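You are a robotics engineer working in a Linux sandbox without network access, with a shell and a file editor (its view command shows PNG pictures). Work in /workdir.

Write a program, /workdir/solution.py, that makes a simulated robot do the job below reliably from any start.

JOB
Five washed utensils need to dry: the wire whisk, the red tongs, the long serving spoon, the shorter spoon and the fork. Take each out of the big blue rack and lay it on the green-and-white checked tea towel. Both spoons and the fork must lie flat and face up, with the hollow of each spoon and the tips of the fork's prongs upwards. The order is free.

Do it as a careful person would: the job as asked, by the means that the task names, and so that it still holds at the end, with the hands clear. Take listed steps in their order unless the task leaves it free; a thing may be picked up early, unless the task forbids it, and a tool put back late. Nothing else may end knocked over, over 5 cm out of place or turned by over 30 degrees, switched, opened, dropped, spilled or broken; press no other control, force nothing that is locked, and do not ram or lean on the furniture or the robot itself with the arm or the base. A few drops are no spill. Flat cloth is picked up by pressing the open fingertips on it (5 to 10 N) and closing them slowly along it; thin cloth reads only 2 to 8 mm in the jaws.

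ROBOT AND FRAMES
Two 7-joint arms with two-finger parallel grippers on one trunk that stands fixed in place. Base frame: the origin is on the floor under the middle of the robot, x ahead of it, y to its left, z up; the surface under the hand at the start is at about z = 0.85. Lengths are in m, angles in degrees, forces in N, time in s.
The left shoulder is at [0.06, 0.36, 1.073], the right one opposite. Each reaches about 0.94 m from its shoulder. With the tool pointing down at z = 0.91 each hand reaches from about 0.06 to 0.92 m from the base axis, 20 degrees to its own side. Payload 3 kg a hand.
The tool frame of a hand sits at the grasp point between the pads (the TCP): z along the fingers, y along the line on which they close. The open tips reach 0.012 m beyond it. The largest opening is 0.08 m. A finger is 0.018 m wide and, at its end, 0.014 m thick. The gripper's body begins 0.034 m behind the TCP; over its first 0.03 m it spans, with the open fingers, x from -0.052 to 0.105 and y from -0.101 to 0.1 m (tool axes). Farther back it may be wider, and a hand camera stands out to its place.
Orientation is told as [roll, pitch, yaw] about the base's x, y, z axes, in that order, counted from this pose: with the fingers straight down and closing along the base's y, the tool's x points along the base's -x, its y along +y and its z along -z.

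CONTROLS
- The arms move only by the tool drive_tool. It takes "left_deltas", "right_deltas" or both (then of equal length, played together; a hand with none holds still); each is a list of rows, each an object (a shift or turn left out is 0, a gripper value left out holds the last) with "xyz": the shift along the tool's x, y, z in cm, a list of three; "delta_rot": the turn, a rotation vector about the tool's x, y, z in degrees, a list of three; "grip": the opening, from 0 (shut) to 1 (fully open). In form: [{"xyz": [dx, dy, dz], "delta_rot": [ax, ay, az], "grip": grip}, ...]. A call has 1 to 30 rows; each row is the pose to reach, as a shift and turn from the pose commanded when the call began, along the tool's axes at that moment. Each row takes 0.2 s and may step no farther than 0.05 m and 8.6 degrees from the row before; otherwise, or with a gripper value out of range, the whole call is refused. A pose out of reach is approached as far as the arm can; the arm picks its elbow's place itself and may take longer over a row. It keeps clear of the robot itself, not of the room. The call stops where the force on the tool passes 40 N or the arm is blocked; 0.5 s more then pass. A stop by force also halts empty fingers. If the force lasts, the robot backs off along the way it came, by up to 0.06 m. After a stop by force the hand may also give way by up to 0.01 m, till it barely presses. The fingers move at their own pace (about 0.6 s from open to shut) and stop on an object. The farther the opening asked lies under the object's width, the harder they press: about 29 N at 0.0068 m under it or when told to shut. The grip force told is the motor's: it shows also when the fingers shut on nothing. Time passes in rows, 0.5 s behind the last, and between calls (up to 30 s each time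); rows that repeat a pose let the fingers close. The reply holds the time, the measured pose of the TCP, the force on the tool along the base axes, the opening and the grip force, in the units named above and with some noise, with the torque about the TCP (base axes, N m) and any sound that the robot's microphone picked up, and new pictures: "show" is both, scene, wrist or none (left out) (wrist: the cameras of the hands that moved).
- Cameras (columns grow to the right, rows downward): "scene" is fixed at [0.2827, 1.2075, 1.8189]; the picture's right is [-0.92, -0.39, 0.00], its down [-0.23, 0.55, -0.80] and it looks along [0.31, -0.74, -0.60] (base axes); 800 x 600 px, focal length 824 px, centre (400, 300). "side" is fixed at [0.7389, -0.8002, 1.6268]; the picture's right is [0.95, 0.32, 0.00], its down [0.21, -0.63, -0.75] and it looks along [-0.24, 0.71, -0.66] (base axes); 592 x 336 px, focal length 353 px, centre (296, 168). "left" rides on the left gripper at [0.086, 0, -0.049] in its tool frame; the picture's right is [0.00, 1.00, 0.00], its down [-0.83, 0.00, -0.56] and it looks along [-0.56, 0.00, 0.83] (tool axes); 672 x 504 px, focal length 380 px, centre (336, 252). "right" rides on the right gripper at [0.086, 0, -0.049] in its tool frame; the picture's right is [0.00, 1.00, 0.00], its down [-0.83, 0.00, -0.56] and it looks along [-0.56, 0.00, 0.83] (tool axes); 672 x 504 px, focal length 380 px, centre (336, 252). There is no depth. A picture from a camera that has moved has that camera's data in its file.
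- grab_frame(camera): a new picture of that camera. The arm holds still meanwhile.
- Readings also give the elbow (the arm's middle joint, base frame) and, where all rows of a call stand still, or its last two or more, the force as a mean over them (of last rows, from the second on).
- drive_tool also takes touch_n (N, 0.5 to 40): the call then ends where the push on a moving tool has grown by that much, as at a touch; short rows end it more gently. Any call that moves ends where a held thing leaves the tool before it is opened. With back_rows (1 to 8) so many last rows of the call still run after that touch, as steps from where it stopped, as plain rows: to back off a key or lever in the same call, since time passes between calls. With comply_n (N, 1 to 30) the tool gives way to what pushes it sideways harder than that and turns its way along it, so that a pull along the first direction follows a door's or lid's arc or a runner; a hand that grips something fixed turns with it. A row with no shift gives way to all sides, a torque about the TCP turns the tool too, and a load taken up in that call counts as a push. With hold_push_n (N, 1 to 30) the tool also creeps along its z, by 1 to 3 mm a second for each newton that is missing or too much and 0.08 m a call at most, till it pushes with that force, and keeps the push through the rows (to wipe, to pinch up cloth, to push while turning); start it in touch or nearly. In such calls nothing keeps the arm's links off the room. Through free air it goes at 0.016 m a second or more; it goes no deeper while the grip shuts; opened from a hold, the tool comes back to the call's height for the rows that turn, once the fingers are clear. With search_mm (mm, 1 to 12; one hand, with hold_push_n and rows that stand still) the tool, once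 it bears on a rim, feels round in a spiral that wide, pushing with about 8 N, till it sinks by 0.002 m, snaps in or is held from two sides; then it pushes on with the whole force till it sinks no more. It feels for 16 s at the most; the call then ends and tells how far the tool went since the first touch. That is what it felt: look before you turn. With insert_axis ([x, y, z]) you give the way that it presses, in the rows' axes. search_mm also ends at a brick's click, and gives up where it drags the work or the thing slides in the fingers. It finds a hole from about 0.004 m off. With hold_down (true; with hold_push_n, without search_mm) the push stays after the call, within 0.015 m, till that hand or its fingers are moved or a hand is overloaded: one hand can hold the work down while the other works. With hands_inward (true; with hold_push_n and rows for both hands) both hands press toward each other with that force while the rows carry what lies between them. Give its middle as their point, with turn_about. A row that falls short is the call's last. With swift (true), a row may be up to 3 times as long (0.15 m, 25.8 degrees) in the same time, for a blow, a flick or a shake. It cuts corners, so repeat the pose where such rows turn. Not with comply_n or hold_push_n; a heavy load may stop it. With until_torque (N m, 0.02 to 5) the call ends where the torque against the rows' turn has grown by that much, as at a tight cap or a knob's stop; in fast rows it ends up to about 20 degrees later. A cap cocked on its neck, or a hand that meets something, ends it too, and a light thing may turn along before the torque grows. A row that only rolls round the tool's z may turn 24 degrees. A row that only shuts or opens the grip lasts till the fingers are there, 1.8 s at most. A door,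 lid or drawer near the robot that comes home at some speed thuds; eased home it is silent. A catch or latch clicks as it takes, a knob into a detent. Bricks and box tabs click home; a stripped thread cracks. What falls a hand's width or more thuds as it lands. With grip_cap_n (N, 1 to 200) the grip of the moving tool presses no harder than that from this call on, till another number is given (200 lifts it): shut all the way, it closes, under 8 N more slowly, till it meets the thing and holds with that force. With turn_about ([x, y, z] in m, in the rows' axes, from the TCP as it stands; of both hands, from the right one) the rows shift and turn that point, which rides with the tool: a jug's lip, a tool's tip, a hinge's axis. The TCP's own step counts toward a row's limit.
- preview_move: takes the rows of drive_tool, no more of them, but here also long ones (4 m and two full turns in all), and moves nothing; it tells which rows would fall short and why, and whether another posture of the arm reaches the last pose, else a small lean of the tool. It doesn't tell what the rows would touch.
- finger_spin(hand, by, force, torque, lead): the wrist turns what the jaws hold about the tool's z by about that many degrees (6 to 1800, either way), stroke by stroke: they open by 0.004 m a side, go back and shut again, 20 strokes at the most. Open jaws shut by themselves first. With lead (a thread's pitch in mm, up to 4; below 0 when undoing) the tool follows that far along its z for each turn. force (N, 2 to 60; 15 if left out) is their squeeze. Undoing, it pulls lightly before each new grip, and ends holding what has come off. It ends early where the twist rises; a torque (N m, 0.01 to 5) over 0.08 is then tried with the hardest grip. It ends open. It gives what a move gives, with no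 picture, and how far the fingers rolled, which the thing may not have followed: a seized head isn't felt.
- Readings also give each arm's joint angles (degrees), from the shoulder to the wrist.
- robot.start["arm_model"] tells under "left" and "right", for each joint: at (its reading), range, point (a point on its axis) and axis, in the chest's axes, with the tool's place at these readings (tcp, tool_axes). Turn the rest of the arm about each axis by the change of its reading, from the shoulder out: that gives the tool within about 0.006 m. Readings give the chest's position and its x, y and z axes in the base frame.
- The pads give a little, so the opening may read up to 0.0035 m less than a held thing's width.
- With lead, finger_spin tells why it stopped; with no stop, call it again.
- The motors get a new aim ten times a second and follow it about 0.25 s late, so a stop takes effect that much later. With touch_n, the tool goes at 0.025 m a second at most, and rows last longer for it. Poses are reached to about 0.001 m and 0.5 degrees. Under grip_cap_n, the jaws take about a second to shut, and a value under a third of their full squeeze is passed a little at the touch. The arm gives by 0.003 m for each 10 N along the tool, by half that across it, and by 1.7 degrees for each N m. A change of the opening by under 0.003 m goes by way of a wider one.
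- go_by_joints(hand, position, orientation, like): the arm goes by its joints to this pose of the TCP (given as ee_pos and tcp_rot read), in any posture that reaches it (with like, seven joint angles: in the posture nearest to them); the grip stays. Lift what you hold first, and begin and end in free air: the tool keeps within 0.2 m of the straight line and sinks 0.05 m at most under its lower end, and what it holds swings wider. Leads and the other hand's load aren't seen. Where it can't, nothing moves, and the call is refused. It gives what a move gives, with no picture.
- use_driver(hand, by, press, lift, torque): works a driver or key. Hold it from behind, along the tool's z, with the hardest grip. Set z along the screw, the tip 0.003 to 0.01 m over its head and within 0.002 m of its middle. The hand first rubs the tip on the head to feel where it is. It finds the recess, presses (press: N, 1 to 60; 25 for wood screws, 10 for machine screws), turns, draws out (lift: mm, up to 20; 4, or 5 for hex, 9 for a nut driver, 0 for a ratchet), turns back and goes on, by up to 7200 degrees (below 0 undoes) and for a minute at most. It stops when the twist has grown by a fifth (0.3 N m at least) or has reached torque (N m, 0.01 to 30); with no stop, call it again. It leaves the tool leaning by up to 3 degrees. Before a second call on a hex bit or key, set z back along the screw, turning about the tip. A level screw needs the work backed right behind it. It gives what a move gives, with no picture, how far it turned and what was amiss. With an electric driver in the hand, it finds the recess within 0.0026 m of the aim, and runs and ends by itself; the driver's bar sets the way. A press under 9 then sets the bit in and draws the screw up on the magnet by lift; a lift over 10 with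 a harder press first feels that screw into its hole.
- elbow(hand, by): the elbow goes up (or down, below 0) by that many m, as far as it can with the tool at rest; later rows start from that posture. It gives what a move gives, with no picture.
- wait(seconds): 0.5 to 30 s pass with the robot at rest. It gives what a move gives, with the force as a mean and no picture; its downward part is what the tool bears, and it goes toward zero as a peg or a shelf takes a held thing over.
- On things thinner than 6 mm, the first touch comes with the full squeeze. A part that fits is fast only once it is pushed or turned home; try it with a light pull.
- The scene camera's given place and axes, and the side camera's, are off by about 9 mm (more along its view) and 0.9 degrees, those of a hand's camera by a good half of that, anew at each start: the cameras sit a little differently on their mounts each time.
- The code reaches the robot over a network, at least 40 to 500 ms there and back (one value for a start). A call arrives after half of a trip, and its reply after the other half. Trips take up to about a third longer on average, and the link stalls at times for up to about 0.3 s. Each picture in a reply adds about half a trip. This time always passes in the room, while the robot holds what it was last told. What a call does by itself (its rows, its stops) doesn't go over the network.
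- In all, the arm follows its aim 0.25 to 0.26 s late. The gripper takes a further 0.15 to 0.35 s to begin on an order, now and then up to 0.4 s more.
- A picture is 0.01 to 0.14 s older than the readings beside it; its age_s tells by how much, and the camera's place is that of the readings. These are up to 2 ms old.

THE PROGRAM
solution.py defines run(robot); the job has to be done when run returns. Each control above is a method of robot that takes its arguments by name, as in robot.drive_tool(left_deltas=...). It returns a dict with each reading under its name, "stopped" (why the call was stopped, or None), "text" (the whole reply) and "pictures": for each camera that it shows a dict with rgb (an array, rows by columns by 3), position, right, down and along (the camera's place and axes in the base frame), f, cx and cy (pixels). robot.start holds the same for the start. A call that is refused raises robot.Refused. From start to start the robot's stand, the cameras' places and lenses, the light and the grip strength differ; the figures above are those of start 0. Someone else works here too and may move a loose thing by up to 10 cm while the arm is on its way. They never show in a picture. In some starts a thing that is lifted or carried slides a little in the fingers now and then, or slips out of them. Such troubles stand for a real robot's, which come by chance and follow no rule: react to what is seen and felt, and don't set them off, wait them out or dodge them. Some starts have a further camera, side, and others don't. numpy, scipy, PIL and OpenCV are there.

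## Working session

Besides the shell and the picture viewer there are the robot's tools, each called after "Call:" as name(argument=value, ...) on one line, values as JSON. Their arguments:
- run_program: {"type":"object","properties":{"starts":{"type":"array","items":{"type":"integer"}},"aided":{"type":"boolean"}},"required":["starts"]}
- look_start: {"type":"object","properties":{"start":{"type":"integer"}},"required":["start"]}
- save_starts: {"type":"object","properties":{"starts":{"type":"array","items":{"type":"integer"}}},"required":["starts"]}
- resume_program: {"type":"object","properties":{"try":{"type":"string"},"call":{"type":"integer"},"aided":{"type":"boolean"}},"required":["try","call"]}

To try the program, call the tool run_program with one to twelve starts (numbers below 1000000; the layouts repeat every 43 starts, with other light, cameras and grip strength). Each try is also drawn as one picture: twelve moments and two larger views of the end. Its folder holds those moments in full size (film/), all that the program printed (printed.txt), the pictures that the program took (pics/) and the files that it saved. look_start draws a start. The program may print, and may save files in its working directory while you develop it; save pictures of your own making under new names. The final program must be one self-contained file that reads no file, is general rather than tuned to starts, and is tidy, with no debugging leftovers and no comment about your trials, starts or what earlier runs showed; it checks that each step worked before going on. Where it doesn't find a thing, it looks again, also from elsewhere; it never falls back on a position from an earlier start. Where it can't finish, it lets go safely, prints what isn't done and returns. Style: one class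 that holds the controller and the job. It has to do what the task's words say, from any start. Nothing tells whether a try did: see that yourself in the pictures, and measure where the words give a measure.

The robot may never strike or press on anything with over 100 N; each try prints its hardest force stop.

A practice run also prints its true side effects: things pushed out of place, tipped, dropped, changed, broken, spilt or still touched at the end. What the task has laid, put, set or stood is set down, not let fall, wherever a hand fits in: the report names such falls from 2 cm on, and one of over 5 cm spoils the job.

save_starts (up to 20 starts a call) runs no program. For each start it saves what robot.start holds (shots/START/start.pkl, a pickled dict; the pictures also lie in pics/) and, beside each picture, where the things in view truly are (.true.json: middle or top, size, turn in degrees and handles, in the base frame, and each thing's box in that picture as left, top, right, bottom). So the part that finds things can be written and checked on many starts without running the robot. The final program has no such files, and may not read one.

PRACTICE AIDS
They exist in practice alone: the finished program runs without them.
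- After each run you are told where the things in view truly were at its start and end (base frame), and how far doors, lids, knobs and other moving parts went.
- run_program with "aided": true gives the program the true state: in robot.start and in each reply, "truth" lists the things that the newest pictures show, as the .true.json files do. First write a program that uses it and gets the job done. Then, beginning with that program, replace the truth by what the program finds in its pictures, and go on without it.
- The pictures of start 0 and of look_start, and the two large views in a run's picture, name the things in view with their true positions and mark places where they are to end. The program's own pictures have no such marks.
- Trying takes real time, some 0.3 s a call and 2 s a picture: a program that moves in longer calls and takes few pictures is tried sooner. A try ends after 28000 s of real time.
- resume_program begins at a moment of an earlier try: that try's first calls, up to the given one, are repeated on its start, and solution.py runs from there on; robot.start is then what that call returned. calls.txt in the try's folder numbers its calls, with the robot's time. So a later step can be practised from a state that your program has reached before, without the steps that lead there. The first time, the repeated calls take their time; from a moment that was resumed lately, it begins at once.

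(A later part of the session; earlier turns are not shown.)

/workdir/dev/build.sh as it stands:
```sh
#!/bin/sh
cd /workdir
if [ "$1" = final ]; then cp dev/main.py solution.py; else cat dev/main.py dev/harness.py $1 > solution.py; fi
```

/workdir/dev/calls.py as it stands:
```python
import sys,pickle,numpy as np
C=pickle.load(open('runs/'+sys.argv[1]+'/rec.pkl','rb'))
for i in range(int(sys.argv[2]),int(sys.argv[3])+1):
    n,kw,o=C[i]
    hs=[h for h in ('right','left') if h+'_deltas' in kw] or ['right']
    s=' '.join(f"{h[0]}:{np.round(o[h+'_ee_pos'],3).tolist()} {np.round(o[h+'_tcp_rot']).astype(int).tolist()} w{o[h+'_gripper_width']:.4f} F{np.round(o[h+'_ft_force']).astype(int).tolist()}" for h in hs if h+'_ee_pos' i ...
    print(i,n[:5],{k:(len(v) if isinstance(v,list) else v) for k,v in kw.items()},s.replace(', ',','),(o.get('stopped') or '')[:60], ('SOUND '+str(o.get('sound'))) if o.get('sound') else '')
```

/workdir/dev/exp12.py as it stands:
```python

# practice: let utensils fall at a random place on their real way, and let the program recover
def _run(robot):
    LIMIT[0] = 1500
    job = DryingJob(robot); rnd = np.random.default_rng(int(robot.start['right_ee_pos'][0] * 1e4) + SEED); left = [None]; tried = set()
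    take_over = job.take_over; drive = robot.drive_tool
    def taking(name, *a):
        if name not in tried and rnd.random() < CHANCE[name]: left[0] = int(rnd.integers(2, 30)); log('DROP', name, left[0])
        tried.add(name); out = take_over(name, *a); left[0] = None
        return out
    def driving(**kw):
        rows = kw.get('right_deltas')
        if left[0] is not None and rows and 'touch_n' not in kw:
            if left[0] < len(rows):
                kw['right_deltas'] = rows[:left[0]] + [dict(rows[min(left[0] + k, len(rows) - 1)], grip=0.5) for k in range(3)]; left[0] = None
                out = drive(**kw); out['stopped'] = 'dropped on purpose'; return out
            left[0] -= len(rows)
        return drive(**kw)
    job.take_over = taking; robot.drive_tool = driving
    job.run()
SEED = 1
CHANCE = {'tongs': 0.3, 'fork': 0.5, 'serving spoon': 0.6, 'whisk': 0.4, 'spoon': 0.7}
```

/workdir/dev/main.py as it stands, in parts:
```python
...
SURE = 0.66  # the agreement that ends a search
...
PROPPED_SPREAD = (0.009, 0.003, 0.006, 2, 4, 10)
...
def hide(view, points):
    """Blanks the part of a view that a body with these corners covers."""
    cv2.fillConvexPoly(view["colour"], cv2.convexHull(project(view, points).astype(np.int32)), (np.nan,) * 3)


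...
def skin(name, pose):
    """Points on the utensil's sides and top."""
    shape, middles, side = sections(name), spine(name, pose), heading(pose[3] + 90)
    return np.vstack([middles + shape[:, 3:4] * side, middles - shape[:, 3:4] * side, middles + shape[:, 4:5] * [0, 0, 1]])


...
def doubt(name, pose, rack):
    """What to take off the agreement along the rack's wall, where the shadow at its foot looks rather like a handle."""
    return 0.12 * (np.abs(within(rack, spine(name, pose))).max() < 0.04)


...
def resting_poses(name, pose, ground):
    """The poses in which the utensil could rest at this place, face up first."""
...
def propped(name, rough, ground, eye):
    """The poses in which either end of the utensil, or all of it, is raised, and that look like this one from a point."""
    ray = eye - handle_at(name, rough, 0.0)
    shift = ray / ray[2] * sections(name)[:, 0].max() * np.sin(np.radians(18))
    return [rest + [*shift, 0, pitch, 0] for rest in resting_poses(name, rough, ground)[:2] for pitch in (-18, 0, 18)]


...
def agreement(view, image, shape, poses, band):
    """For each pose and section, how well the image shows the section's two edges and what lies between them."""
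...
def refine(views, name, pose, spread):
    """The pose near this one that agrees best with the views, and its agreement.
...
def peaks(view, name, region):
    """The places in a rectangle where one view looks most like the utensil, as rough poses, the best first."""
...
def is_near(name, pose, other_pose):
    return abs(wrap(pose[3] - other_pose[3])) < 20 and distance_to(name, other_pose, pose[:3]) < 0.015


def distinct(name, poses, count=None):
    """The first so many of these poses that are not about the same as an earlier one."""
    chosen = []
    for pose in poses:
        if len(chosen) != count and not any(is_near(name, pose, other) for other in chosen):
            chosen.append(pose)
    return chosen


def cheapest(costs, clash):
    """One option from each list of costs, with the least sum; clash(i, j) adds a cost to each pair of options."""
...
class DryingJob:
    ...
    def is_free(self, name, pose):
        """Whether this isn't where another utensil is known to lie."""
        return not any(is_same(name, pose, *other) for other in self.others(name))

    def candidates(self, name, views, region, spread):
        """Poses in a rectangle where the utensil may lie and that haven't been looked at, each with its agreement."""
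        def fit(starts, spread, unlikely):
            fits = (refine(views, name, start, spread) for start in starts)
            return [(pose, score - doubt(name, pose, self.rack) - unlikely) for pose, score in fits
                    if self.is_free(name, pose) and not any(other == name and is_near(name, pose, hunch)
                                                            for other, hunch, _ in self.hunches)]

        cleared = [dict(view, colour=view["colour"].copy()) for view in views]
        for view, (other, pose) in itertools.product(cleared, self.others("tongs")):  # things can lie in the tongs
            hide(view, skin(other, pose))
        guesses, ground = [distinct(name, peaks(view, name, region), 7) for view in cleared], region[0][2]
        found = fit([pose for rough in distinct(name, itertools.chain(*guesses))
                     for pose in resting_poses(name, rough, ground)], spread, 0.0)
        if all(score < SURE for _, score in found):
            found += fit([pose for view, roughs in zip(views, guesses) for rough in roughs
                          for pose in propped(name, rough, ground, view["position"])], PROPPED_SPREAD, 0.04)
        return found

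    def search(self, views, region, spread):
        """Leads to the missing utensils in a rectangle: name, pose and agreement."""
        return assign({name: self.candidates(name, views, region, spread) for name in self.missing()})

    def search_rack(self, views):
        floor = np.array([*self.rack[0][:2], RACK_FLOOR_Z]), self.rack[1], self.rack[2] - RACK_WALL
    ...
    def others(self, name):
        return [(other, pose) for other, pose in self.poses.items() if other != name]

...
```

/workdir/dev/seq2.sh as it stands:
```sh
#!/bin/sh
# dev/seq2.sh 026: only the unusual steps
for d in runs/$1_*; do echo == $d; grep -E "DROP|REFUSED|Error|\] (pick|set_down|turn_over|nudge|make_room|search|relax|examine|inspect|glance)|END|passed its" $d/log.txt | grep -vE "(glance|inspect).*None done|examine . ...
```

```bash
cd /workdir; python3 - <<'E'
s=open('dev/main.py').read()
def between(a,b,new):
    global s
    i=s.index(a); j=s.index(b,i); s=s[:i]+new+s[j:]
between('    def candidates(','    def search(self','''    def candidates(self, name, views, region, spread):
        """Poses in a rectangle where the utensil may lie and that haven't been looked at, each with its agreement."""
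        def is_new(pose):
            return self.is_free(name, pose) and not any(other == name and is_near(name, pose, hunch)
                                                        for other, hunch, _ in self.hunches)

        def guesses(view):
            return distinct(name, filter(is_new, peaks(view, name, region)), 7)

        def fit(starts, spread, unlikely):
            fits = (refine(views, name, start, spread) for start in starts)
            return [(pose, score - doubt(name, pose, self.rack) - unlikely) for pose, score in fits if is_new(pose)]

        cleared, ground = [dict(view, colour=view["colour"].copy()) for view in views], region[0][2]
        for view, (other, pose) in itertools.product(cleared, self.others("tongs")):  # things can lie in the tongs
            hide(view, skin(other, pose))
        roughs = distinct(name, [rough for view in cleared for rough in guesses(view)])
        found = fit([pose for rough in roughs for pose in resting_poses(name, rough, ground)], spread, 0.0)
        if all(score < SURE for _, score in found):
            found += fit([pose for view in views for rough in guesses(view)
                          for pose in propped(name, rough, ground, view["position"])], PROPPED_SPREAD, 0.04)
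        return found

''')
s=s.replace('''    for pose in poses:
        if len(chosen) != count and not any(is_near(name, pose, other) for other in chosen):
            chosen.append(pose)
    return chosen
''','''    for pose in poses:
        if not any(is_near(name, pose, other) for other in chosen):
            chosen.append(pose)
        if len(chosen) == count:
            break
    return chosen
''')
open('dev/main.py','w').write(s)
E
export OMP_NUM_THREADS=1; nohup python3 dev/t29.py "c['in_rack'] and (c['here'] or c['i']%3==0)" main > /tmp/b.out 2>&1 &
cd /workdir; OMP_NUM_THREADS=1 timeout 570 python3 dev/t29.py "not c['in_rack'] and c['here'] and c['run'] in ('023_start18','026_start22')" main; dev/build.sh dev/exp12.py
```

```text
main 6 hit, quartiles [0.71 0.76 0.8  0.84] 23_18:251seOt160=0.66 26_22:373seOt4=0.76 26_22:176seOt4=0.78 26_22:331seOt4=0.83 23_18:155foOt174=0.84 26_22:145seOt4=0.85 77s
  missed 23_18:283seOt160=0.59
   0 false 
```

Call:
run_program(starts=[18,35,39,22,11,7,26,14], aided=true)

```text
start 18: the program ran to its end; ended at 1026 s after 450 calls; force stops 0; side effects: serving spoon was dropped, not set down; dessert spoon was dropped, not set down; picture: runs/028_start18/film.png
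truly, at the start (base frame, m): whisk middle [0.68, -0.28, 0.89], turned -90.0 degrees; checked tea towel middle [0.524, 0.2, 0.858]; tongs middle [0.625, -0.275, 0.878], turned -90.0 degrees; serving spoon middle [0.54, -0.28, 0.874], turned -90.0 degrees; spoon middle [0.47, -0.28, 0.872], turned -90.0 degrees; fork middle [0.4, -0.28, 0.874], turned -90.0 degrees; blue cup rack middle [0.54, -0.3, 0.901], turned -90.0 degrees; saucer middle [0.875, -0.426, 0.879], turned -89.0 degrees; saucer middle [0.875, -0.425, 0.872], turned -78.0 degrees; saucer middle [0.875, -0.425, 0.866], turned -93.0 degrees; saucer middle [0.875, -0.425, 0.86], turned -75.0 degrees; right bench drawer middle [0.468, -0.283, 0.713], slid to 0.0 (shut 0.0, open 0.4); spray bottle trigger middle [1.02, -0.333, 1.075], turned to -0.0 degrees (shut 0.0, open 20.0)
truly, at the end (base frame, m): whisk middle [0.533, 0.076, 0.876], turned 4.0 degrees; checked tea towel middle [0.523, 0.195, 0.856]; tongs middle [0.506, 0.276, 0.869], turned 7.0 degrees; serving spoon middle [0.53, 0.119, 0.863], turned -174.0 degrees; spoon middle [0.473, 0.312, 0.86], turned -174.0 degrees; fork middle [0.472, 0.352, 0.863], turned -174.0 degrees; blue cup rack middle [0.54, -0.3, 0.901], turned -90.0 degrees
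truly, parts that move: right bench drawer slides from 0 (shut) to 400 (open) mm: 0 at the start, 0 to 0 on the way, 0 at the end; spray bottle trigger turns from 0 (shut) to 20 (open) degrees: -0 at the start, -0 to -0 on the way, -0 at the end; middle bench drawer slides from 0 (shut) to 400 (open) mm: 0 at the start, 0 to 0 on the way, 0 at the end; left bench drawer slides from 0 (shut) to 400 (open) mm: 0 at the start, 0 to 0 on the way, 0 at the end
All five utensils lie on the towel.

start 35: the program ran to its end; ended at 929 s after 432 calls; force stops 0; side effects: dessert spoon was dropped, not set down; serving spoon was dropped, not set down; picture: runs/028_start35/film.png
truly, at the start (base frame, m): whisk middle [0.63, -0.43, 0.89], turned -90.0 degrees; checked tea towel middle [0.474, 0.05, 0.858]; tongs middle [0.575, -0.425, 0.878], turned -90.0 degrees; serving spoon middle [0.49, -0.43, 0.874], turned -90.0 degrees; spoon middle [0.42, -0.43, 0.872], turned -90.0 degrees; fork middle [0.35, -0.43, 0.874], turned -90.0 degrees; blue cup rack middle [0.49, -0.45, 0.901], turned -90.0 degrees; tumbler middle [0.79, 0.1, 0.896], turned -90.0 degrees; espresso cup middle [0.78, -0.05, 0.878], turned -110.0 degrees; mug middle [0.83, 0.252, 0.897], turned -90.0 degrees; milk pan middle [0.63, 0.49, 0.899], turned 90.0 degrees; wine glass middle [0.84, -0.16, 0.952], turned -90.0 degrees
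truly, at the end (base frame, m): whisk middle [0.484, -0.093, 0.877], turned -174.0 degrees; checked tea towel middle [0.475, 0.047, 0.856]; tongs middle [0.465, 0.074, 0.867], turned 6.0 degrees; serving spoon middle [0.44, 0.203, 0.863], turned 6.0 degrees; spoon middle [0.434, 0.162, 0.861], turned -173.0 degrees; fork middle [0.506, -0.039, 0.863], turned 6.0 degrees; blue cup rack middle [0.49, -0.45, 0.901], turned -90.0 degrees; tea-stained mug middle [0.562, 0.61, 0.897], turned 85.0 degrees
truly, parts that move: middle bench drawer slides from 0 (shut) to 400 (open) mm: 0 at the start, 0 to 0 on the way, 0 at the end; right bench drawer slides from 0 (shut) to 400 (open) mm: 0 at the start, 0 to 0 on the way, 0 at the end; spray bottle trigger turns from 0 (shut) to 20 (open) degrees: -0 at the start, -0 to -0 on the way, -0 at the end; left bench drawer slides from 0 (shut) to 400 (open) mm: 0 at the start, 0 to 0 on the way, 0 at the end
All five utensils lie on the towel.

start 39: the program ran to its end; ended at 811 s after 372 calls; force stops 0; side effects: serving spoon was dropped, not set down; dessert spoon was dropped, not set down; picture: runs/028_start39/film.png
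truly, at the start (base frame, m): whisk middle [0.58, -0.48, 0.89], turned -90.0 degrees; checked tea towel middle [0.424, 0.0, 0.858]; tongs middle [0.525, -0.475, 0.878], turned -90.0 degrees; serving spoon middle [0.44, -0.48, 0.874], turned -90.0 degrees; spoon middle [0.37, -0.48, 0.872], turned -90.0 degrees; fork middle [0.3, -0.48, 0.874], turned -90.0 degrees; blue cup rack middle [0.44, -0.5, 0.901], turned -90.0 degrees; tumbler middle [0.74, 0.05, 0.896], turned -90.0 degrees; espresso cup middle [0.73, -0.1, 0.878], turned -110.0 degrees; wine glass middle [0.79, -0.21, 0.952], turned -90.0 degrees
truly, at the end (base frame, m): whisk middle [0.441, -0.143, 0.877], turned -174.0 degrees; checked tea towel middle [0.424, -0.002, 0.856]; tongs middle [0.413, 0.025, 0.867], turned 6.0 degrees; serving spoon middle [0.398, 0.152, 0.862], turned 6.0 degrees; spoon middle [0.386, 0.114, 0.861], turned -174.0 degrees; fork middle [0.413, -0.09, 0.863], turned -174.0 degrees; blue cup rack middle [0.44, -0.5, 0.901], turned -90.0 degrees; tea-stained mug middle [0.512, 0.56, 0.897], turned 85.0 degrees
truly, parts that move: middle bench drawer slides from 0 (shut) to 400 (open) mm: 0 at the start, 0 to 0 on the way, 0 at the end; right bench drawer slides from 0 (shut) to 400 (open) mm: 0 at the start, 0 to 0 on the way, 0 at the end; left bench drawer slides from 0 (shut) to 400 (open) mm: 0 at the start, 0 to 0 on the way, 0 at the end
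All five utensils lie on the towel.

start 22: the program ran to its end; ended at 737 s after 336 calls; force stops 0; side effects: serving spoon was dropped, not set down; dessert spoon was dropped, not set down; picture: runs/028_start22/film.png
truly, at the start (base frame, m): whisk middle [0.63, -0.48, 0.89], turned -90.0 degrees; checked tea towel middle [0.474, 0.0, 0.858]; tongs middle [0.575, -0.475, 0.878], turned -90.0 degrees; serving spoon middle [0.49, -0.48, 0.874], turned -90.0 degrees; spoon middle [0.42, -0.48, 0.872], turned -90.0 degrees; fork middle [0.35, -0.48, 0.874], turned -90.0 degrees; blue cup rack middle [0.49, -0.5, 0.901], turned -90.0 degrees
truly, at the end (base frame, m): whisk middle [0.481, -0.131, 0.878], turned 5.0 degrees; checked tea towel middle [0.473, 0.003, 0.855]; tongs middle [0.461, 0.033, 0.867], turned 7.0 degrees; serving spoon middle [0.45, 0.154, 0.862], turned 4.0 degrees; spoon middle [0.426, 0.112, 0.861], turned -175.0 degrees; fork middle [0.444, -0.089, 0.862], turned 6.0 degrees; blue cup rack middle [0.49, -0.5, 0.901], turned -90.0 degrees; tea-stained mug middle [0.562, 0.56, 0.897], turned 85.0 degrees
truly, parts that move: middle bench drawer slides from 0 (shut) to 400 (open) mm: 0 at the start, 0 to 0 on the way, 0 at the end; right bench drawer slides from 0 (shut) to 400 (open) mm: 0 at the start, 0 to 0 on the way, 0 at the end; left bench drawer slides from 0 (shut) to 400 (open) mm: 0 at the start, 0 to 0 on the way, 0 at the end
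All five utensils lie on the towel.

start 11: the program did not end by itself; ended at 1500 s after 644 calls; force stops 0; side effects: dessert spoon tipped; serving spoon tipped; dessert spoon was dropped, not set down; serving spoon was dropped, not set down; picture: runs/028_start11/film.png
truly, at the start (base frame, m): whisk middle [0.63, -0.33, 0.89], turned -90.0 degrees; checked tea towel middle [0.474, 0.15, 0.858]; tongs middle [0.575, -0.325, 0.878], turned -90.0 degrees; serving spoon middle [0.49, -0.33, 0.874], turned -90.0 degrees; spoon middle [0.42, -0.33, 0.872], turned -90.0 degrees; fork middle [0.35, -0.33, 0.874], turned -90.0 degrees; blue cup rack middle [0.49, -0.35, 0.901], turned -90.0 degrees; wine glass middle [0.84, -0.06, 0.952], turned -90.0 degrees; used side plate middle [0.86, -0.2, 0.86], turned -90.0 degrees; tumbler middle [0.79, 0.2, 0.896], turned -90.0 degrees; saucer middle [0.825, -0.476, 0.879], turned -89.0 degrees; saucer middle [0.825, -0.475, 0.872], turned -78.0 degrees; spray bottle trigger middle [0.97, -0.383, 1.075], turned to -0.0 degrees (shut 0.0, open 20.0); saucer middle [0.825, -0.475, 0.866], turned -93.0 degrees
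truly, at the end (base frame, m): whisk middle [0.487, 0.02, 0.878], turned 6.0 degrees; checked tea towel middle [0.472, 0.154, 0.855]; tongs middle [0.473, 0.154, 0.867], turned -173.0 degrees; serving spoon middle [0.465, -0.35, 0.873], turned -98.0 degrees; spoon middle [0.356, -0.37, 0.873], turned -4.0 degrees; fork middle [0.43, 0.261, 0.863], turned -173.0 degrees; blue cup rack middle [0.49, -0.35, 0.901], turned -90.0 degrees; right bench drawer middle [0.418, -0.333, 0.713], slid to 0.0 (shut 0.0, open 0.4); saucer middle [0.825, -0.476, 0.879], turned -89.0 degrees; used side plate middle [0.86, -0.2, 0.86], turned -90.0 degrees; tea-stained mug middle [0.562, 0.71, 0.897], turned 85.0 degrees
truly, parts that move: spray bottle trigger turns from 0 (shut) to 20 (open) degrees: -0 at the start, -0 to -0 on the way, -0 at the end; middle bench drawer slides from 0 (shut) to 400 (open) mm: 0 at the start, 0 to 0 on the way, 0 at the end; right bench drawer slides from 0 (shut) to 400 (open) mm: 0 at the start, 0 to 0 on the way, 0 at the end
Traceback (most recent call last):
  File "solution.py", line 1387, in run
    try: _run(rec)
         ~~~~^^^^^
  File "solution.py", line 1414, in _run
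    job.run()
    ~~~~~~~^^
  File "solution.py", line 1311, in run
    self.work()
    ~~~~~~~~~^^
  File "solution.py", line 1361, in inner
    try: out = fn(*a, **k)
               ~~^^^^^^^^^
  File "solution.py", line 1301, in work
    while name := self.next_step(tries):
                  ~~~~~~~~~~~~~~^^^^^^^
  File "solution.py", line 1276, in next_step
    return self.advance(fallen) or self.advance([name for name in waiting if name not in fallen])
                                   ~~~~~~~~~~~~^^^^^^^^^^^^^^^^^^^^^^^^^^^^^^^^^^^^^^^^^^^^^^^^^^
  File "solution.py", line 1262, in advance
    self.transfer(name)
    ~~~~~~~~~~~~~^^^^^^
  File "solution.py", line 1212, in transfer
    self.let_go(name)
    ~~~~~~~~~~~^^^^^^
  File "solution.py", line 729, in let_go
    self.release(self.opening(hand) + 0.02, hand)
    ~~~~~~~~~~~~^^^^^^^^^^^^^^^^^^^^^^^^^^^^^^^^^
  File "solution.py", line 698, in release
    self.move_to_height(self.aim[hand][0][2] + 0.025, hand, step=0.008)
    ~~~~~~~~~~~~~~~~~~~^^^^^^^^^^^^^^^^^^^^^^^^^^^^^^^^^^^^^^^^^^^^^^^^
  File "solution.py", line 652, in move_to_height
    return self.move([*self.aim[hand][0][:2], height], hand=hand, **options)
           ~~~~~~~~~^^^^^^^^^^^^^^^^^^^^^^^^^^^^^^^^^^^^^^^^^^^^^^^^^^^^^^^^
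  File "solution.py", line 630, in move
    self.state = self.robot.drive_tool(**{hand + "_deltas": rows}, **options)
                 ~~~~~~~~~~~~~~~~~~~~~^^^^^^^^^^^^^^^^^^^^^^^^^^^^^^^^^^^^^^^
  File "solution.py", line 1412, in driving
    return drive(**kw)
  File "solution.py", line 1352, in call
    if out.get('clock', 0) > LIMIT[0]: raise KeyboardInterrupt('practice run too long')
                                       ^^^^^^^^^^^^^^^^^^^^^^^^^^^^^^^^^^^^^^^^^^^^^^^^
KeyboardInterrupt: practice run too long

start 7: the program ran to its end; ended at 764 s after 352 calls; force stops 0; side effects: dessert spoon was dropped, not set down; fork was dropped, not set down; picture: runs/028_start7/film.png
truly, at the start (base frame, m): whisk middle [0.63, -0.48, 0.89], turned -90.0 degrees; checked tea towel middle [0.474, 0.0, 0.858]; tongs middle [0.575, -0.475, 0.878], turned -90.0 degrees; serving spoon middle [0.49, -0.48, 0.874], turned -90.0 degrees; spoon middle [0.42, -0.48, 0.872], turned -90.0 degrees; fork middle [0.35, -0.48, 0.874], turned -90.0 degrees; blue cup rack middle [0.49, -0.5, 0.901], turned -90.0 degrees
truly, at the end (base frame, m): whisk middle [0.488, -0.124, 0.878], turned 5.0 degrees; checked tea towel middle [0.472, 0.002, 0.855]; tongs middle [0.464, 0.026, 0.867], turned 7.0 degrees; serving spoon middle [0.452, 0.157, 0.862], turned 7.0 degrees; spoon middle [0.425, 0.107, 0.86], turned -171.0 degrees; fork middle [0.445, -0.091, 0.862], turned -174.0 degrees; blue cup rack middle [0.49, -0.5, 0.901], turned -90.0 degrees
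truly, parts that move: middle bench drawer slides from 0 (shut) to 400 (open) mm: 0 at the start, 0 to 0 on the way, 0 at the end; right bench drawer slides from 0 (shut) to 400 (open) mm: 0 at the start, 0 to 0 on the way, 0 at the end; spray bottle trigger turns from 0 (shut) to 20 (open) degrees: -0 at the start, -0 to -0 on the way, -0 at the end; left bench drawer slides from 0 (shut) to 400 (open) mm: 0 at the start, 0 to 0 on the way, 0 at the end
All five utensils lie on the towel.

start 26: the program ran to its end; ended at 633 s after 309 calls; force stops 1, the hardest at 40 N; side effects: serving spoon was dropped, not set down; dessert spoon was dropped, not set down; whisk was dropped, not set down; picture: runs/028_start26/film.png
truly, at the start (base frame, m): whisk middle [0.58, -0.48, 0.89], turned -90.0 degrees; checked tea towel middle [0.424, 0.0, 0.858]; tongs middle [0.525, -0.475, 0.878], turned -90.0 degrees; serving spoon middle [0.44, -0.48, 0.874], turned -90.0 degrees; spoon middle [0.37, -0.48, 0.872], turned -90.0 degrees; fork middle [0.3, -0.48, 0.874], turned -90.0 degrees; blue cup rack middle [0.44, -0.5, 0.901], turned -90.0 degrees; tumbler middle [0.74, 0.05, 0.896], turned -90.0 degrees
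truly, at the end (base frame, m): whisk middle [0.434, -0.142, 0.877], turned -175.0 degrees; checked tea towel middle [0.424, 0.0, 0.856]; tongs middle [0.415, 0.028, 0.867], turned 7.0 degrees; serving spoon middle [0.403, 0.152, 0.862], turned 6.0 degrees; spoon middle [0.38, 0.113, 0.861], turned -174.0 degrees; fork middle [0.414, -0.092, 0.863], turned -174.0 degrees; blue cup rack middle [0.44, -0.5, 0.901], turned -90.0 degrees; tea-stained mug middle [0.512, 0.56, 0.897], turned 85.0 degrees
truly, parts that move: middle bench drawer slides from 0 (shut) to 400 (open) mm: 0 at the start, 0 to 0 on the way, 0 at the end; right bench drawer slides from 0 (shut) to 400 (open) mm: 0 at the start, 0 to 0 on the way, 0 at the end; spray bottle trigger turns from 0 (shut) to 20 (open) degrees: -0 at the start, -0 to -0 on the way, -0 at the end; left bench drawer slides from 0 (shut) to 400 (open) mm: 0 at the start, 0 to 0 on the way, 0 at the end
All five utensils lie on the towel.

start 14: the program did not end by itself; ended at 1500 s after 602 calls; force stops 0; side effects: serving spoon tipped; dessert spoon was dropped, not set down; serving spoon was dropped, not set down; fork was dropped, not set down; whisk was dropped, not set down; whisk was let fall 7 cm into its place; picture: runs/028_start14/film.png
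truly, at the start (base frame, m): whisk middle [0.63, -0.43, 0.89], turned -90.0 degrees; checked tea towel middle [0.474, 0.05, 0.858]; tongs middle [0.575, -0.425, 0.878], turned -90.0 degrees; serving spoon middle [0.49, -0.43, 0.874], turned -90.0 degrees; spoon middle [0.42, -0.43, 0.872], turned -90.0 degrees; fork middle [0.35, -0.43, 0.874], turned -90.0 degrees; blue cup rack middle [0.49, -0.45, 0.901], turned -90.0 degrees; tumbler middle [0.79, 0.1, 0.896], turned -90.0 degrees; espresso cup middle [0.78, -0.05, 0.878], turned -110.0 degrees; mug middle [0.83, 0.252, 0.897], turned -90.0 degrees
truly, at the end (base frame, m): whisk middle [0.49, -0.46, 0.89], turned 88.0 degrees; checked tea towel middle [0.475, 0.054, 0.854]; tongs middle [0.429, -0.024, 0.889], turned -21.0 degrees; serving spoon middle [0.422, -0.002, 0.862], turned 3.0 degrees; spoon middle [0.588, -0.453, 0.872], turned -90.0 degrees; fork middle [0.388, -0.477, 0.874], turned 90.0 degrees; tea-stained mug middle [0.562, 0.61, 0.897], turned 85.0 degrees
truly, parts that move: middle bench drawer slides from 0 (shut) to 400 (open) mm: 0 at the start, 0 to 0 on the way, 0 at the end; right bench drawer slides from 0 (shut) to 400 (open) mm: 0 at the start, 0 to 0 on the way, 0 at the end; spray bottle trigger turns from 0 (shut) to 20 (open) degrees: -0 at the start, -0 to -0 on the way, -0 at the end; left bench drawer slides from 0 (shut) to 400 (open) mm: 0 at the start, 0 to 0 on the way, 0 at the end
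Traceback (most recent call last):
  File "solution.py", line 1387, in run
    try: _run(rec)
         ~~~~^^^^^
  File "solution.py", line 1414, in _run
    job.run()
    ~~~~~~~^^
  File "solution.py", line 1311, in run
    self.work()
    ~~~~~~~~~^^
  File "solution.py", line 1361, in inner
    try: out = fn(*a, **k)
               ~~^^^^^^^^^
  File "solution.py", line 1304, in work
    self.survey()
    ~~~~~~~~~~~^^
  File "solution.py", line 887, in survey
    on_counter = self.search_counter(self.view_towel(turn))
                                     ~~~~~~~~~~~~~~~^^^^^^
  File "solution.py", line 810, in view_towel
    self.look(centre, [0, 0, 0.38] - 0.19 * heading(yaw + 90 - turn), yaw + 180 - 2 * turn)]
    ~~~~~~~~~^^^^^^^^^^^^^^^^^^^^^^^^^^^^^^^^^^^^^^^^^^^^^^^^^^^^^^^^^^^^^^^^^^^^^^^^^^^^^^
  File "solution.py", line 763, in look
    return self.picture()
           ~~~~~~~~~~~~^^
  File "solution.py", line 739, in picture
    self.settle()
    ~~~~~~~~~~~^^
  File "solution.py", line 611, in settle
    self.state = self.robot.wait(seconds=0.5)
                 ~~~~~~~~~~~~~~~^^^^^^^^^^^^^
  File "solution.py", line 1352, in call
    if out.get('clock', 0) > LIMIT[0]: raise KeyboardInterrupt('practice run too long')
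                                       ^^^^^^^^^^^^^^^^^^^^^^^^^^^^^^^^^^^^^^^^^^^^^^^^
KeyboardInterrupt: practice run too long
```

```bash
cd /workdir; cp dev/main.py dev/main_v9c.py; cat /tmp/b.out; dev/seq2.sh 028 700 > /tmp/s.txt; grep -A1 -E "start(18|35|39|22|7|26)$" /tmp/s.txt; dev/seq2.sh 028 4500 | grep -A1 -E "start(11|14)$"
```

```text
main 160 hit, quartiles [0.71 0.8  0.88 0.93] 14_3:271spIt142=0.54 14_3:259spIt142=0.56 14_3:158foIt99=0.58 14_3:332spIt14=0.58 26_35:178foIt0=0.63 17_22:146foIt99=0.64 17_22:114foIt99=0.65 26_35:105foIt0=0.66 1342s
  missed 14_3:111foIt99=0.6 14_3:344spIt14=0.45
   13 false 26_22:325seIt4=0.64 26_22:139seIt4=0.6 23_35:445spIt177=0.54 15_19:330foIt175=0.54 26_39:170seIt1=0.53 26_35:493seIt16=0.53 15_18:350foIt4=0.51 15_19:234seIt180=0.49 23_18:277seIt160=0.46 14_16:240seIt17=0.46
== runs/028_start18
55 set_down tongs right True w571;86 set_down fork right True w181;101 DROP SV 10;119 examine SV 0.88 tilt 14/15;130 pick SV 1 w000;159 pick whisk 1 w002;184 examine whisk 0.93 tilt 12/36;210 set_down whisk right True w328;226 DROP spoon 27;254 examine SV 0.84 tilt 14/14;277 set_down SV right False w024;296 search SV:0.69;314 examine SV 0.84 tilt 175/179;340 set_down spoon right True w194;370 turn_over SV 0.028 -1 True w800;385 set_down SV left True w800;408 relax right w800;420 examine SV 0.69 tilt 12/15;437 examine SV 0.69 tilt 11/15;450 END clock 1025.6 cpu 136 {'tongs': 6, 'fork': 1, 'SV': 15, 'whisk': 35, 'spoon': 1};
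--
== runs/028_start22
54 set_down tongs right True w569;68 pick fork -1 w000;87 DROP SV 8;105 examine SV 0.85 tilt 15/14;118 pick SV 1 w019;147 examine SV 0.84 tilt 12/14;174 set_down SV right True w216;203 set_down fork right True w179;232 set_down whisk right True w321;248 DROP spoon 5;294 set_down spoon right True w191;312 examine fork 0.77 tilt 1/1;322 examine SV 0.71 tilt 3/3;336 END clock 737.3 cpu 130 {'tongs': 0, 'fork': 1, 'SV': 3, 'whisk': 3, 'spoon': 6};
--
== runs/028_start26
25 search fork:0.78;35 40N 0.5127, -0.4717, 0.8772 -0.6, -0.1, -0.3 0.0117;56 set_down tongs right True w577;87 set_down fork right True w182;102 DROP SV 3;111 search whisk:0.78;146 set_down SV right True w214;162 DROP whisk 26;172 search whisk:0.73;207 set_down whisk right True w326;223 DROP spoon 15;267 set_down spoon right True w190;286 examine fork 0.72 tilt 2/1;295 examine SV 0.68 tilt 2/2;309 END clock 633.2 cpu 91 {'tongs': 1, 'fork': 1, 'SV': 2, 'whisk': 1, 'spoon': 6};
--
== runs/028_start35
54 set_down tongs right True w577;83 set_down fork right True w180;99 pick SV 1 w000;114 examine SV 0.89 tilt 16/17;126 DROP SV 20;146 examine SV 0.84 tilt 17/17;159 pick SV 1 w019;177 search SV:0.78;186 examine SV 0.85 tilt 178/179;213 set_down whisk right True w325;230 pick spoon -1 w002;236 search SV:0.76;245 examine spoon 1.05 tilt 14/14;254 examine SV 0.82 tilt 178/179;266 DROP spoon 5;275 search SV:0.79 spoon:0.76;284 examine SV 0.84 tilt 177/179;294 examine spoon 0.95 tilt 177/177;321 turn_over spoon 0 -1 True w801;331 set_down spoon left True w801;362 turn_over SV 0.028 1 True w799;372 set_down SV left True w799;401 examine SV 0.68 tilt 3/4;414 examine spoon 0.86 tilt 10/8;432 END cl
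--
== runs/028_start39
55 set_down tongs right True w572;71 pick fork 1 w000;114 set_down fork right True w185;129 DROP SV 8;147 examine SV 0.90 tilt 177/179;175 turn_over SV 0.028 1 True w797;185 set_down SV left True w797;217 set_down whisk right True w332;233 DROP spoon 16;251 examine spoon 1.01 tilt 13/17;293 examine spoon 0.93 tilt 177/177;320 turn_over spoon 0 -1 True w796;330 set_down spoon left True w796;359 examine SV 0.72 tilt 3/4;372 END clock 810.9 cpu 107 {'tongs': 1, 'fork': 1, 'SV': 4, 'whisk': 0, 'spoon': 7};
--
== runs/028_start7
55 set_down tongs right True w572;71 DROP fork 23;116 set_down SV right True w215;145 set_down whisk right True w332;156 nudge fork 0.015 False w001;177 nudge fork 0.015 False w000;200 nudge spoon 0.015 False w002;228 DROP spoon 12;255 examine spoon 0.97 tilt 15/17;281 set_down spoon right True w194;310 set_down fork right True w181;338 examine SV 0.70 tilt 2/4;352 END clock 764.3 cpu 144 {'tongs': 0, 'fork': 1, 'SV': 4, 'whisk': 1, 'spoon': 4};
== runs/028_start11
37 DROP tongs 16;48 search SV:0.79;86 set_down tongs right True w572;117 set_down fork right True w185;132 DROP SV 12;150 examine SV 0.86 tilt 14/13;161 pick SV 1 w002;168 search SV:0.75;178 examine SV 0.80 tilt 11/17;190 pick SV 1 w019;210 search SV:0.75;245 set_down whisk right True w332;255 nudge spoon 0.025 False w000;262 search SV:0.79;271 examine SV 0.77 tilt 11/17;317 examine SV 0.82 tilt 13/13;324 nudge SV 0.075 False w000;340 examine SV 0.89 tilt 11/14;372 search SV:0.76;381 examine SV 0.82 tilt 17/17;388 relax right w000;395 nudge SV 0.055 False w000;402 search spoon:0.79;411 examine SV 0.88 tilt 12/14;423 pick SV 1 w023;443 search SV:0.57;459 search SV:0.43;468 examine SV 0.48 tilt 3/112;481 relax right w796;484 examine SV 0.35 tilt 15/112 FALSE;490 search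 SV:0.46;496 search SV:0.45;506 examine SV 0.18 tilt 12/112 FALSE;516 examine SV 0.36 tilt 32/112 FALSE;528 DROP spoon 24;537 search spoon:0.78;546 examine SV 0.91 tilt 11/14;555 examine spoon 0.84 tilt 177/177;563 pick spoon -1 w339;570 search spoon:0.77;579 examine SV 0.91 tilt 13/14;588 examine spoon 0.85 tilt 177/177;596 pick spoon -1 w491;603 search spoon:0.76;612 examine SV 0.91 tilt 12/14;621 examine spoon 0.85 tilt 177/177;633 pick SV 1 w022;644 END clock 1500.2 cpu 342 {'tongs': 0, 'fork': 1, 'SV': 179, 'whisk': 4, 'spoon': 177};
--
== runs/028_start14
54 set_down tongs right True w566;70 DROP fork 28;90 examine fork 0.95 tilt 17/19;117 set_down spoon right True w192;128 nudge fork 0.095 False w001;144 examine fork 0.98 tilt 10/10;171 set_down whisk right True w326;182 nudge fork 0.055 False w000;211 DROP SV 26;222 search fork:0.55 SV:0.46;228 search SV:0.78;238 examine fork 0.94 tilt 14/14;247 examine SV 0.72 tilt 168/154;270 make_room whisk w393;308 make_room spoon w262;341 nudge fork 0.085 False w000;381 examine fork 0.92 tilt 13/13;411 set_down fork right True w182;421 pick fork 1 w304;422 make_room fork w304;428 search fork:0.46;452 search fork:0.78;462 examine fork 0.83 tilt 15/15;485 make_room fork w269;525 nudge SV 0.105 False w005;532 search SV:0.50;565 search SV:0.67;574 examine SV 0.61 tilt 173/175;585 REFUSED go_by_joints it found no way there; nothing moved;586 relax right w799;590 examine SV 0.31 tilt 9/175 FALSE;596 search SV:0.45;601 END clock 1500.3 cpu 326 {'tongs': 90, 'fork': 0, 'SV': 175, 'whisk': 0, 'spoon': 0};grep: warning: stray \ before /
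grep: warning: stray \ before /
grep: warning: stray \ before /
grep: warning: stray \ before /
grep: warning: stray \ before /
grep: warning: stray \ before /
grep: warning: stray \ before /
grep: warning: stray \ before /
grep: warning: stray \ before /
grep: warning: stray \ before /
grep: warning: stray \ before /
grep: warning: stray \ before /
grep: warning: stray \ before /
grep: warning: stray \ before /
grep: warning: stray \ before /
grep: warning: stray \ before /
```

```bash
cd /workdir; sed -i 's#tilt .\\/. |#tilt ./. |#; s#|set_down \.\*##' dev/seq2.sh; sed -i 's#s/set_down \\((.*$#&#' dev/seq2.sh; sed -i 's#|pick \.\*-> \\("#|pick .*-> \\(|set_down .*right\\) -> True"#' dev/seq2.sh; cat > dev/lg.sh <<'E'
#!/bin/sh
# dev/lg.sh RUN a b [width]: the log between two calls, without fits
grep -v -E "^\[[0-9]+\]   fit|choose_spot|changed by as" runs/$1/log.txt | awk -F'[][]' "\$2>=$2 && \$2<=$3" | sed -E 's/serving spoon/SV/g; s/ +/ /g; s/ z=[0-9.]+//; s/ [0-9.]+s$//; s/, /,/g; s/TRUTH (.*) \[.*-> /T \1 /' | cut -c1-${4:-150}
E
chmod +x dev/lg.sh; dev/lg.sh 028_start14 200 602 170
```

```text
[209] T SV [0.491,-0.43,0.874] -90.0 tilt 5
[210] T fork [0.499,-0.421,0.904] 164.0 tilt 20
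[211] pick (SV 1) -> (0.024 1) w=0.0082
[211] DROP SV 26
[215] T whisk [0.49,-0.056,0.878] -166.0 tilt 1
[215] T tongs [0.469,0.079,0.867] 0.0 tilt 1
[215] T SV [0.452,0.059,0.877] 3.0 tilt 146
[215] T fork [0.437,0.039,0.88] -120.0 tilt 16
[216] T tongs [0.469,0.072,0.867] -3.0 tilt 0
[216] T SV [0.451,0.055,0.875] 1.0 tilt 154
[216] T fork [0.437,0.033,0.878] -122.0 tilt 14
[222] search fork:0.55 SV:0.46 | {fork:[0.2767,-0.5007,0.8955,266.4,7.6,154.3] SV:[0.2958,-0.4965,0.9166,91.7,0.7,182.5]}
[228] search fork:0.88 SV:0.78 | {fork:[0.4362,0.0332,0.8641,241.,4.6,-6.3] SV:[0.4549,0.0521,0.8885,356.3,-1.5,175.7]}
[238] examine fork 0.94 tilt 14/14 | [0.4362,0.0332,0.8641,241.,4.6,-6.3] [0.4386,0.0321,0.8664,237.9,13.6,3.4]
[247] examine SV 0.72 tilt 168/154 | [0.4549,0.0521,0.8885,356.3,-1.5,175.7] [0.4492,0.0548,0.8852,358.1,2.1,168.2]
[257] T fork [0.438,0.035,0.878] -150.0 tilt 17
[259] pick (whisk 1) -> (-0.045 1) w=0.0195
[267] T whisk [0.49,-0.46,0.89] 88.0 tilt 0
[270] make_room (whisk) -> None w=0.0393
[276] search whisk:0.84 | {whisk:[0.4927,-0.4622,0.8642,87.9,-0.1,0.]}
[285] examine whisk 0.94 tilt 7/0 | [0.4927,-0.4622,0.8642,87.9,-0.1,0.] [0.4901,-0.4628,0.8642,88.6,-0.7,6.6]
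[297] pick (spoon 1) -> (0 1) w=0.0061
[305] T spoon [0.588,-0.453,0.872] -90.0 tilt 0
[308] make_room (spoon) -> None w=0.0262
[314] search whisk:0.84 spoon:1.12 | {whisk:[0.4923,-0.4644,0.8638,88.3,-0.7,0.] spoon:[0.589,-0.4536,0.8627,269.5,-0.6,0.]}
[323] examine spoon 1.07 tilt 1/0 | [0.589,-0.4536,0.8627,269.5,-0.6,0.] [0.5899,-0.4527,0.8617,270.,-0.,1.5]
[332] examine whisk 0.95 tilt 4/0 | [0.4923,-0.4644,0.8638,88.3,-0.7,0.] [0.4908,-0.4632,0.8645,88.4,-0.7,3.8]
[332] choose_nudge (fork) -> ([0.399,0.02,0.879] [180.,0.,0.] 0.085 False) w=0.0794
[337] T tongs [0.469,0.082,0.867] -10.0 tilt 0
[337] T SV [0.449,0.067,0.875] -6.0 tilt 154
[337] T fork [0.435,0.042,0.877] -134.0 tilt 15
[338] T fork [0.434,0.044,0.878] -129.0 tilt 14
[340] T tongs [0.493,0.084,0.867] -19.0 tilt 1
[340] T SV [0.471,0.073,0.876] -15.0 tilt 153
[340] T fork [0.484,0.044,0.879] -39.0 tilt 16
[341] nudge (fork 0.085 False) -> None w=0.0000
[342] T tongs [0.481,0.058,0.868] -35.0 tilt 1
[342] T SV [0.457,0.053,0.876] -31.0 tilt 155
[342] T fork [0.461,0.018,0.877] -49.0 tilt 13
[343] T tongs [0.474,0.047,0.868] -41.0 tilt 1
[343] T SV [0.449,0.045,0.876] -37.0 tilt 154
[343] T fork [0.45,0.01,0.877] -55.0 tilt 13
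[348] search whisk:0.84 spoon:1.13 | {whisk:[0.4927,-0.4634,0.8639,88.4,-0.9,0.] spoon:[0.5891,-0.4533,0.8629,269.2,-1.,0.]}
[357] examine spoon 1.04 tilt 2/0 | [0.5891,-0.4533,0.8629,269.2,-1.,0.] [0.5902,-0.4518,0.862,270.3,0.,2.4]
[366] examine whisk 0.97 tilt 8/0 | [0.4927,-0.4634,0.8639,88.4,-0.9,0.] [0.4894,-0.4625,0.8646,88.7,-0.8,7.9]
[372] search fork:0.83 | {fork:[0.4487,0.0109,0.8627,305.,10.9,-0.]}
[381] examine fork 0.92 tilt 13/13 | [0.4487,0.0109,0.8627,305.,10.9,-0.] [0.4504,0.0096,0.8665,304.8,12.2,4.5]
[392] T tongs [0.469,0.043,0.872] -42.0 tilt 9
[392] T SV [0.444,0.041,0.874] -37.0 tilt 165
[392] T fork [0.45,0.009,0.881] -64.0 tilt 18
[393] T tongs [0.452,0.038,0.87] -19.0 tilt 16
[393] T SV [0.429,0.029,0.879] -16.0 tilt 141
[393] T fork [0.45,0.008,0.895] -57.0 tilt 14
[394] T tongs [0.449,0.028,0.87] -18.0 tilt 6
[394] T SV [0.426,0.016,0.872] -13.0 tilt 163
[394] pick (fork -1) -> (0.004 -1) w=0.0061
[411] set_down (fork right) -> True w=0.0182
[414] glance (fork) -> None done
[421] pick (fork 1) -> None w=0.0304
[422] make_room (fork) -> None w=0.0304
[428] search fork:0.46 whisk:0.86 spoon:1.13 | {fork:[0.2655,-0.5168,0.8628,271.1,0.5,0.] whisk:[0.4924,-0.4635,0.8635,88.3,-0.9,0.] spoon:[0.5892,-0.4537,0.8624,269.3,-0
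[437] examine spoon 1.05 tilt 3/0 | [0.5892,-0.4537,0.8624,269.3,-0.8,0.] [0.5902,-0.4525,0.8618,270.1,0.3,2.6]
[446] examine whisk 0.96 tilt 6/0 | [0.4924,-0.4635,0.8635,88.3,-0.9,0.] [0.4901,-0.4634,0.8641,88.5,-0.6,6.1]
[452] search fork:0.78 | {fork:[0.4576,-0.0449,0.8594,188.7,5.6,-1.6]}
[462] examine fork 0.83 tilt 15/15 | [0.4576,-0.0449,0.8594,188.7,5.6,-1.6] [0.456,-0.0468,0.8664,186.8,14.7,2.6]
[473] T fork [0.454,-0.047,0.887] -173.0 tilt 24
[474] T fork [0.454,-0.044,0.998] -173.0 tilt 37
[474] pick (fork 1) -> (-0.008 1) w=0.0069
[482] T fork [0.388,-0.477,0.874] 90.0 tilt 0
[485] make_room (fork) -> None w=0.0269
[491] search fork:1.09 whisk:0.84 spoon:1.15 | {fork:[0.3889,-0.4775,0.8625,89.7,0.2,0.] whisk:[0.4924,-0.4624,0.8639,88.3,-0.4,0.] spoon:[0.5894,-0.4541,0.8621,269.4,-0.
[500] examine spoon 1.07 tilt 1/0 | [0.5894,-0.4541,0.8621,269.4,-0.9,0.] [0.5899,-0.4524,0.862,270.,-0.1,1.5]
[509] examine fork 1.19 tilt 0/0 | [0.3889,-0.4775,0.8625,89.7,0.2,0.] [0.3885,-0.4771,0.8628,89.9,-0.2,0.2]
[518] examine whisk 0.95 tilt 6/0 | [0.4924,-0.4624,0.8639,88.3,-0.4,0.] [0.4904,-0.4646,0.8644,88.4,-0.7,5.6]
[518] choose_nudge (SV) -> ([0.34,0.078,0.894] [90.,-24.,0.] 0.105 False) w=0.0797
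[524] T tongs [0.428,-0.024,0.889] -21.0 tilt 91
[524] T SV [0.422,-0.002,0.862] 3.0 tilt 175
[525] nudge (SV 0.105 False) -> None w=0.0005
[532] search fork:1.08 SV:0.50 whisk:0.89 spoon:1.14 | {fork:[0.3887,-0.4773,0.8628,89.6,0.5,0.] SV:[0.2835,-0.516,0.861,88.6,1.2,0.] whisk:[0.4921,-0.4632,0.8644,88.3,-0
[541] examine spoon 1.02 tilt 2/0 | [0.5891,-0.4537,0.8625,269.3,-0.9,0.] [0.5901,-0.4513,0.8614,270.2,0.2,2.5]
[550] examine fork 1.20 tilt 1/0 | [0.3887,-0.4773,0.8628,89.6,0.5,0.] [0.3885,-0.4778,0.863,89.9,-0.2,0.4]
[559] examine whisk 0.97 tilt 7/0 | [0.4921,-0.4632,0.8644,88.3,-0.9,0.] [0.4899,-0.463,0.8645,88.4,-0.9,7.3]
[565] search SV:0.67 | {SV:[0.4235,-0.0066,0.8368,1.5,-1.5,-8.4]}
[574] examine SV 0.61 tilt 173/175 | [0.4235,-0.0066,0.8368,1.5,-1.5,-8.4] [0.4235,-0.0018,0.8731,1.8,-1.4,173.3]
[582] SHORT row 17 (row 17: the arm would meet the robot's body; short by 0.003 m and 3.0 degrees)
[585] REFUSED go_by_joints it found no way there; nothing moved
[586] relax (right) -> None w=0.0799
[587] SHORT row 5 (row 5: joint 2,3,4 at its end; short by 0.011 m and 3.0 de
[590] examine SV 0.31 tilt 9/175 FALSE | [0.2835,-0.516,0.861,88.6,1.2,0.] [0.279,-0.5261,0.8592,87.9,-3.8,-7.9]
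[594] SHORT row 15 (row 15: joint 3,7 at its end; short by 0.005 m and 4.0 deg
[596] search SV:0.45 | {SV:[0.3188,-0.5192,0.8799,271.,-6.1,180.]}
[601] END clock 1500.3 cpu 326 {'tongs': 90,'fork': 0,'SV': 175,'whisk': 0,'spoon': 0}
```

```bash
cd /workdir; dev/lg.sh 028_start14 70 200 170; python3 dev/calls.py 028_start14 259 270 | cut -c1-150; python3 dev/calls.py 028_start14 157 171 | cut -c1-150
```

```text
[70] pick (fork -1) -> (-0.008 -1) w=0.0074
[70] DROP fork 28
[73] T SV [0.491,-0.43,0.874] -90.0 tilt 6
[73] T fork [0.481,-0.422,0.884] 139.0 tilt 19
[80] search fork:0.90 SV:1.01 whisk:0.94 spoon:0.90 | {fork:[0.4819,-0.4238,0.869,140.6,2.4,0.] SV:[0.492,-0.4324,0.8628,270.4,-0.,0.] whisk:[0.6493,-0.5293,0.8642,271.5,
[90] examine fork 0.95 tilt 17/19 | [0.4819,-0.4238,0.869,140.6,2.4,0.] [0.4801,-0.4264,0.873,139.,6.2,16.4]
[101] T fork [0.492,-0.418,0.882] 123.0 tilt 8
[102] pick (spoon -1) -> (0 -1) w=0.0072
[117] set_down (spoon right) -> True w=0.0192
[120] glance (spoon) -> None done
[120] choose_nudge (fork) -> ([0.462,-0.368,0.884] [90.,0.,0.] 0.095 False) w=0.0799
[126] T fork [0.493,-0.436,0.884] 124.0 tilt 10
[128] nudge (fork 0.095 False) -> None w=0.0001
[135] search fork:0.86 SV:0.96 whisk:0.91 | {fork:[0.4962,-0.4359,0.8686,127.2,3.1,0.] SV:[0.491,-0.4313,0.8621,269.7,-0.5,0.] whisk:[0.6493,-0.5306,0.8645,271.7,-1.5,0.]
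[144] examine fork 0.98 tilt 10/10 | [0.4962,-0.4359,0.8686,127.2,3.1,0.] [0.4936,-0.4369,0.8727,124.3,9.5,-0.2]
[154] T whisk [0.623,-0.528,0.89] -90.0 tilt 9
[156] pick (whisk 1) -> (-0.057 -1) w=0.0194
[169] T whisk [0.491,-0.043,0.878] -173.0 tilt 1
[171] set_down (whisk right) -> True w=0.0326
[174] glance (whisk) -> None done
[174] choose_nudge (fork) -> ([0.513,-0.493,0.894] [214.294,-24.,0.] 0.055 False) w=0.0799
[181] T fork [0.5,-0.424,0.882] 161.0 tilt 8
[182] nudge (fork 0.055 False) -> None w=0.0000
[189] search fork:0.97 SV:0.99 | {fork:[0.5033,-0.4246,0.8672,162.5,1.6,0.] SV:[0.4908,-0.4309,0.8627,269.7,-0.3,0.]}
[199] examine fork 1.06 tilt 8/8 | [0.5033,-0.4246,0.8672,162.5,1.6,0.] [0.5016,-0.4254,0.8713,161.1,7.9,0.3]
259 drive {'right_deltas': 5} r:[0.525,-0.041,1.019] [0,15,9] w0.0195 F[0,-1,0]  
260 drive {'right_deltas': 3} r:[0.525,-0.042,1.152] [0,15,9] w0.0195 F[0,0,-1]  
261 drive {'right_deltas': 12} r:[0.489,-0.498,1.149] [0,15,-90] w0.0195 F[0,0,0]  
262 wait {'seconds': 0.5} r:[0.49,-0.498,1.149] [0,15,-90] w0.0195 F[0,1,0]  
263 drive {'right_deltas': 18, 'touch_n': 3} r:[0.49,-0.498,1.06] [0,15,-90] w0.0195 F[1,0,-1]  
264 drive {'right_deltas': 18, 'touch_n': 3} r:[0.492,-0.497,0.972] [0,15,-90] w0.0195 F[0,0,-1]  
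265 drive {'right_deltas': 17, 'touch_n': 2.5} r:[0.492,-0.497,0.956] [0,15,-90] w0.0195 F[0,0,-1]  
266 drive {'right_deltas': 1} r:[0.492,-0.497,0.957] [0,15,-90] w0.0195 F[0,-1,-1]  
267 drive {'right_deltas': 2} r:[0.492,-0.497,0.957] [0,15,-90] w0.0274 F[-1,0,0]  
268 drive {'right_deltas': 2} r:[0.492,-0.497,0.957] [0,15,-90] w0.0393 F[0,0,0]  
269 drive {'right_deltas': 4} r:[0.491,-0.498,0.981] [0,15,-90] w0.0393 F[0,0,0]  
270 drive {'right_deltas': 2} r:[0.49,-0.496,1.017] [0,15,-90] w0.0393 F[-1,0,0]  
157 drive {'right_deltas': 3} r:[0.624,-0.48,1.152] [0,15,-90] w0.0194 F[1,0,-2]  
158 drive {'right_deltas': 17} r:[0.556,-0.466,1.151] [0,15,52] w0.0194 F[0,0,-1]  
159 drive {'right_deltas': 16} r:[0.492,-0.452,1.15] [0,15,-174] w0.0194 F[0,1,-1]  
160 drive {'right_deltas': 1} r:[0.492,-0.452,1.151] [0,15,-173] w0.0194 F[0,0,-1]  
161 drive {'right_deltas': 10} r:[0.538,-0.036,1.152] [0,15,-173] w0.0194 F[0,-1,0]  
162 drive {'right_deltas': 3} r:[0.54,-0.036,1.02] [0,15,-173] w0.0194 F[0,1,0]  
163 drive {'right_deltas': 3} r:[0.539,-0.037,0.94] [0,15,-173] w0.0194 F[0,0,-1]  
164 wait {'seconds': 0.5} r:[0.539,-0.037,0.94] [0,15,-173] w0.0194 F[1,-1,-1]  
165 drive {'right_deltas': 14, 'touch_n': 3} r:[0.538,-0.035,0.875] [0,15,-173] w0.0194 F[-1,1,-2]  
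166 drive {'right_deltas': 17, 'touch_n': 2.5} r:[0.538,-0.035,0.868] [0,15,-173] w0.0194 F[0,0,1] stopped in row 10 (right hand): the force on the to
167 wait {'seconds': 0.5} r:[0.538,-0.035,0.868] [0,15,-173] w0.0194 F[1,0,1]  
168 drive {'right_deltas': 1} r:[0.538,-0.036,0.868] [0,15,-173] w0.0194 F[0,0,1]  
169 drive {'right_deltas': 2} r:[0.538,-0.036,0.868] [0,15,-173] w0.0324 F[0,-1,1]  
170 drive {'right_deltas': 4} r:[0.537,-0.035,0.893] [0,15,-173] w0.0326 F[0,1,0]  
171 drive {'right_deltas': 5} r:[0.54,-0.037,1.018] [0,15,-173] w0.0326 F[1,0,0]  
```

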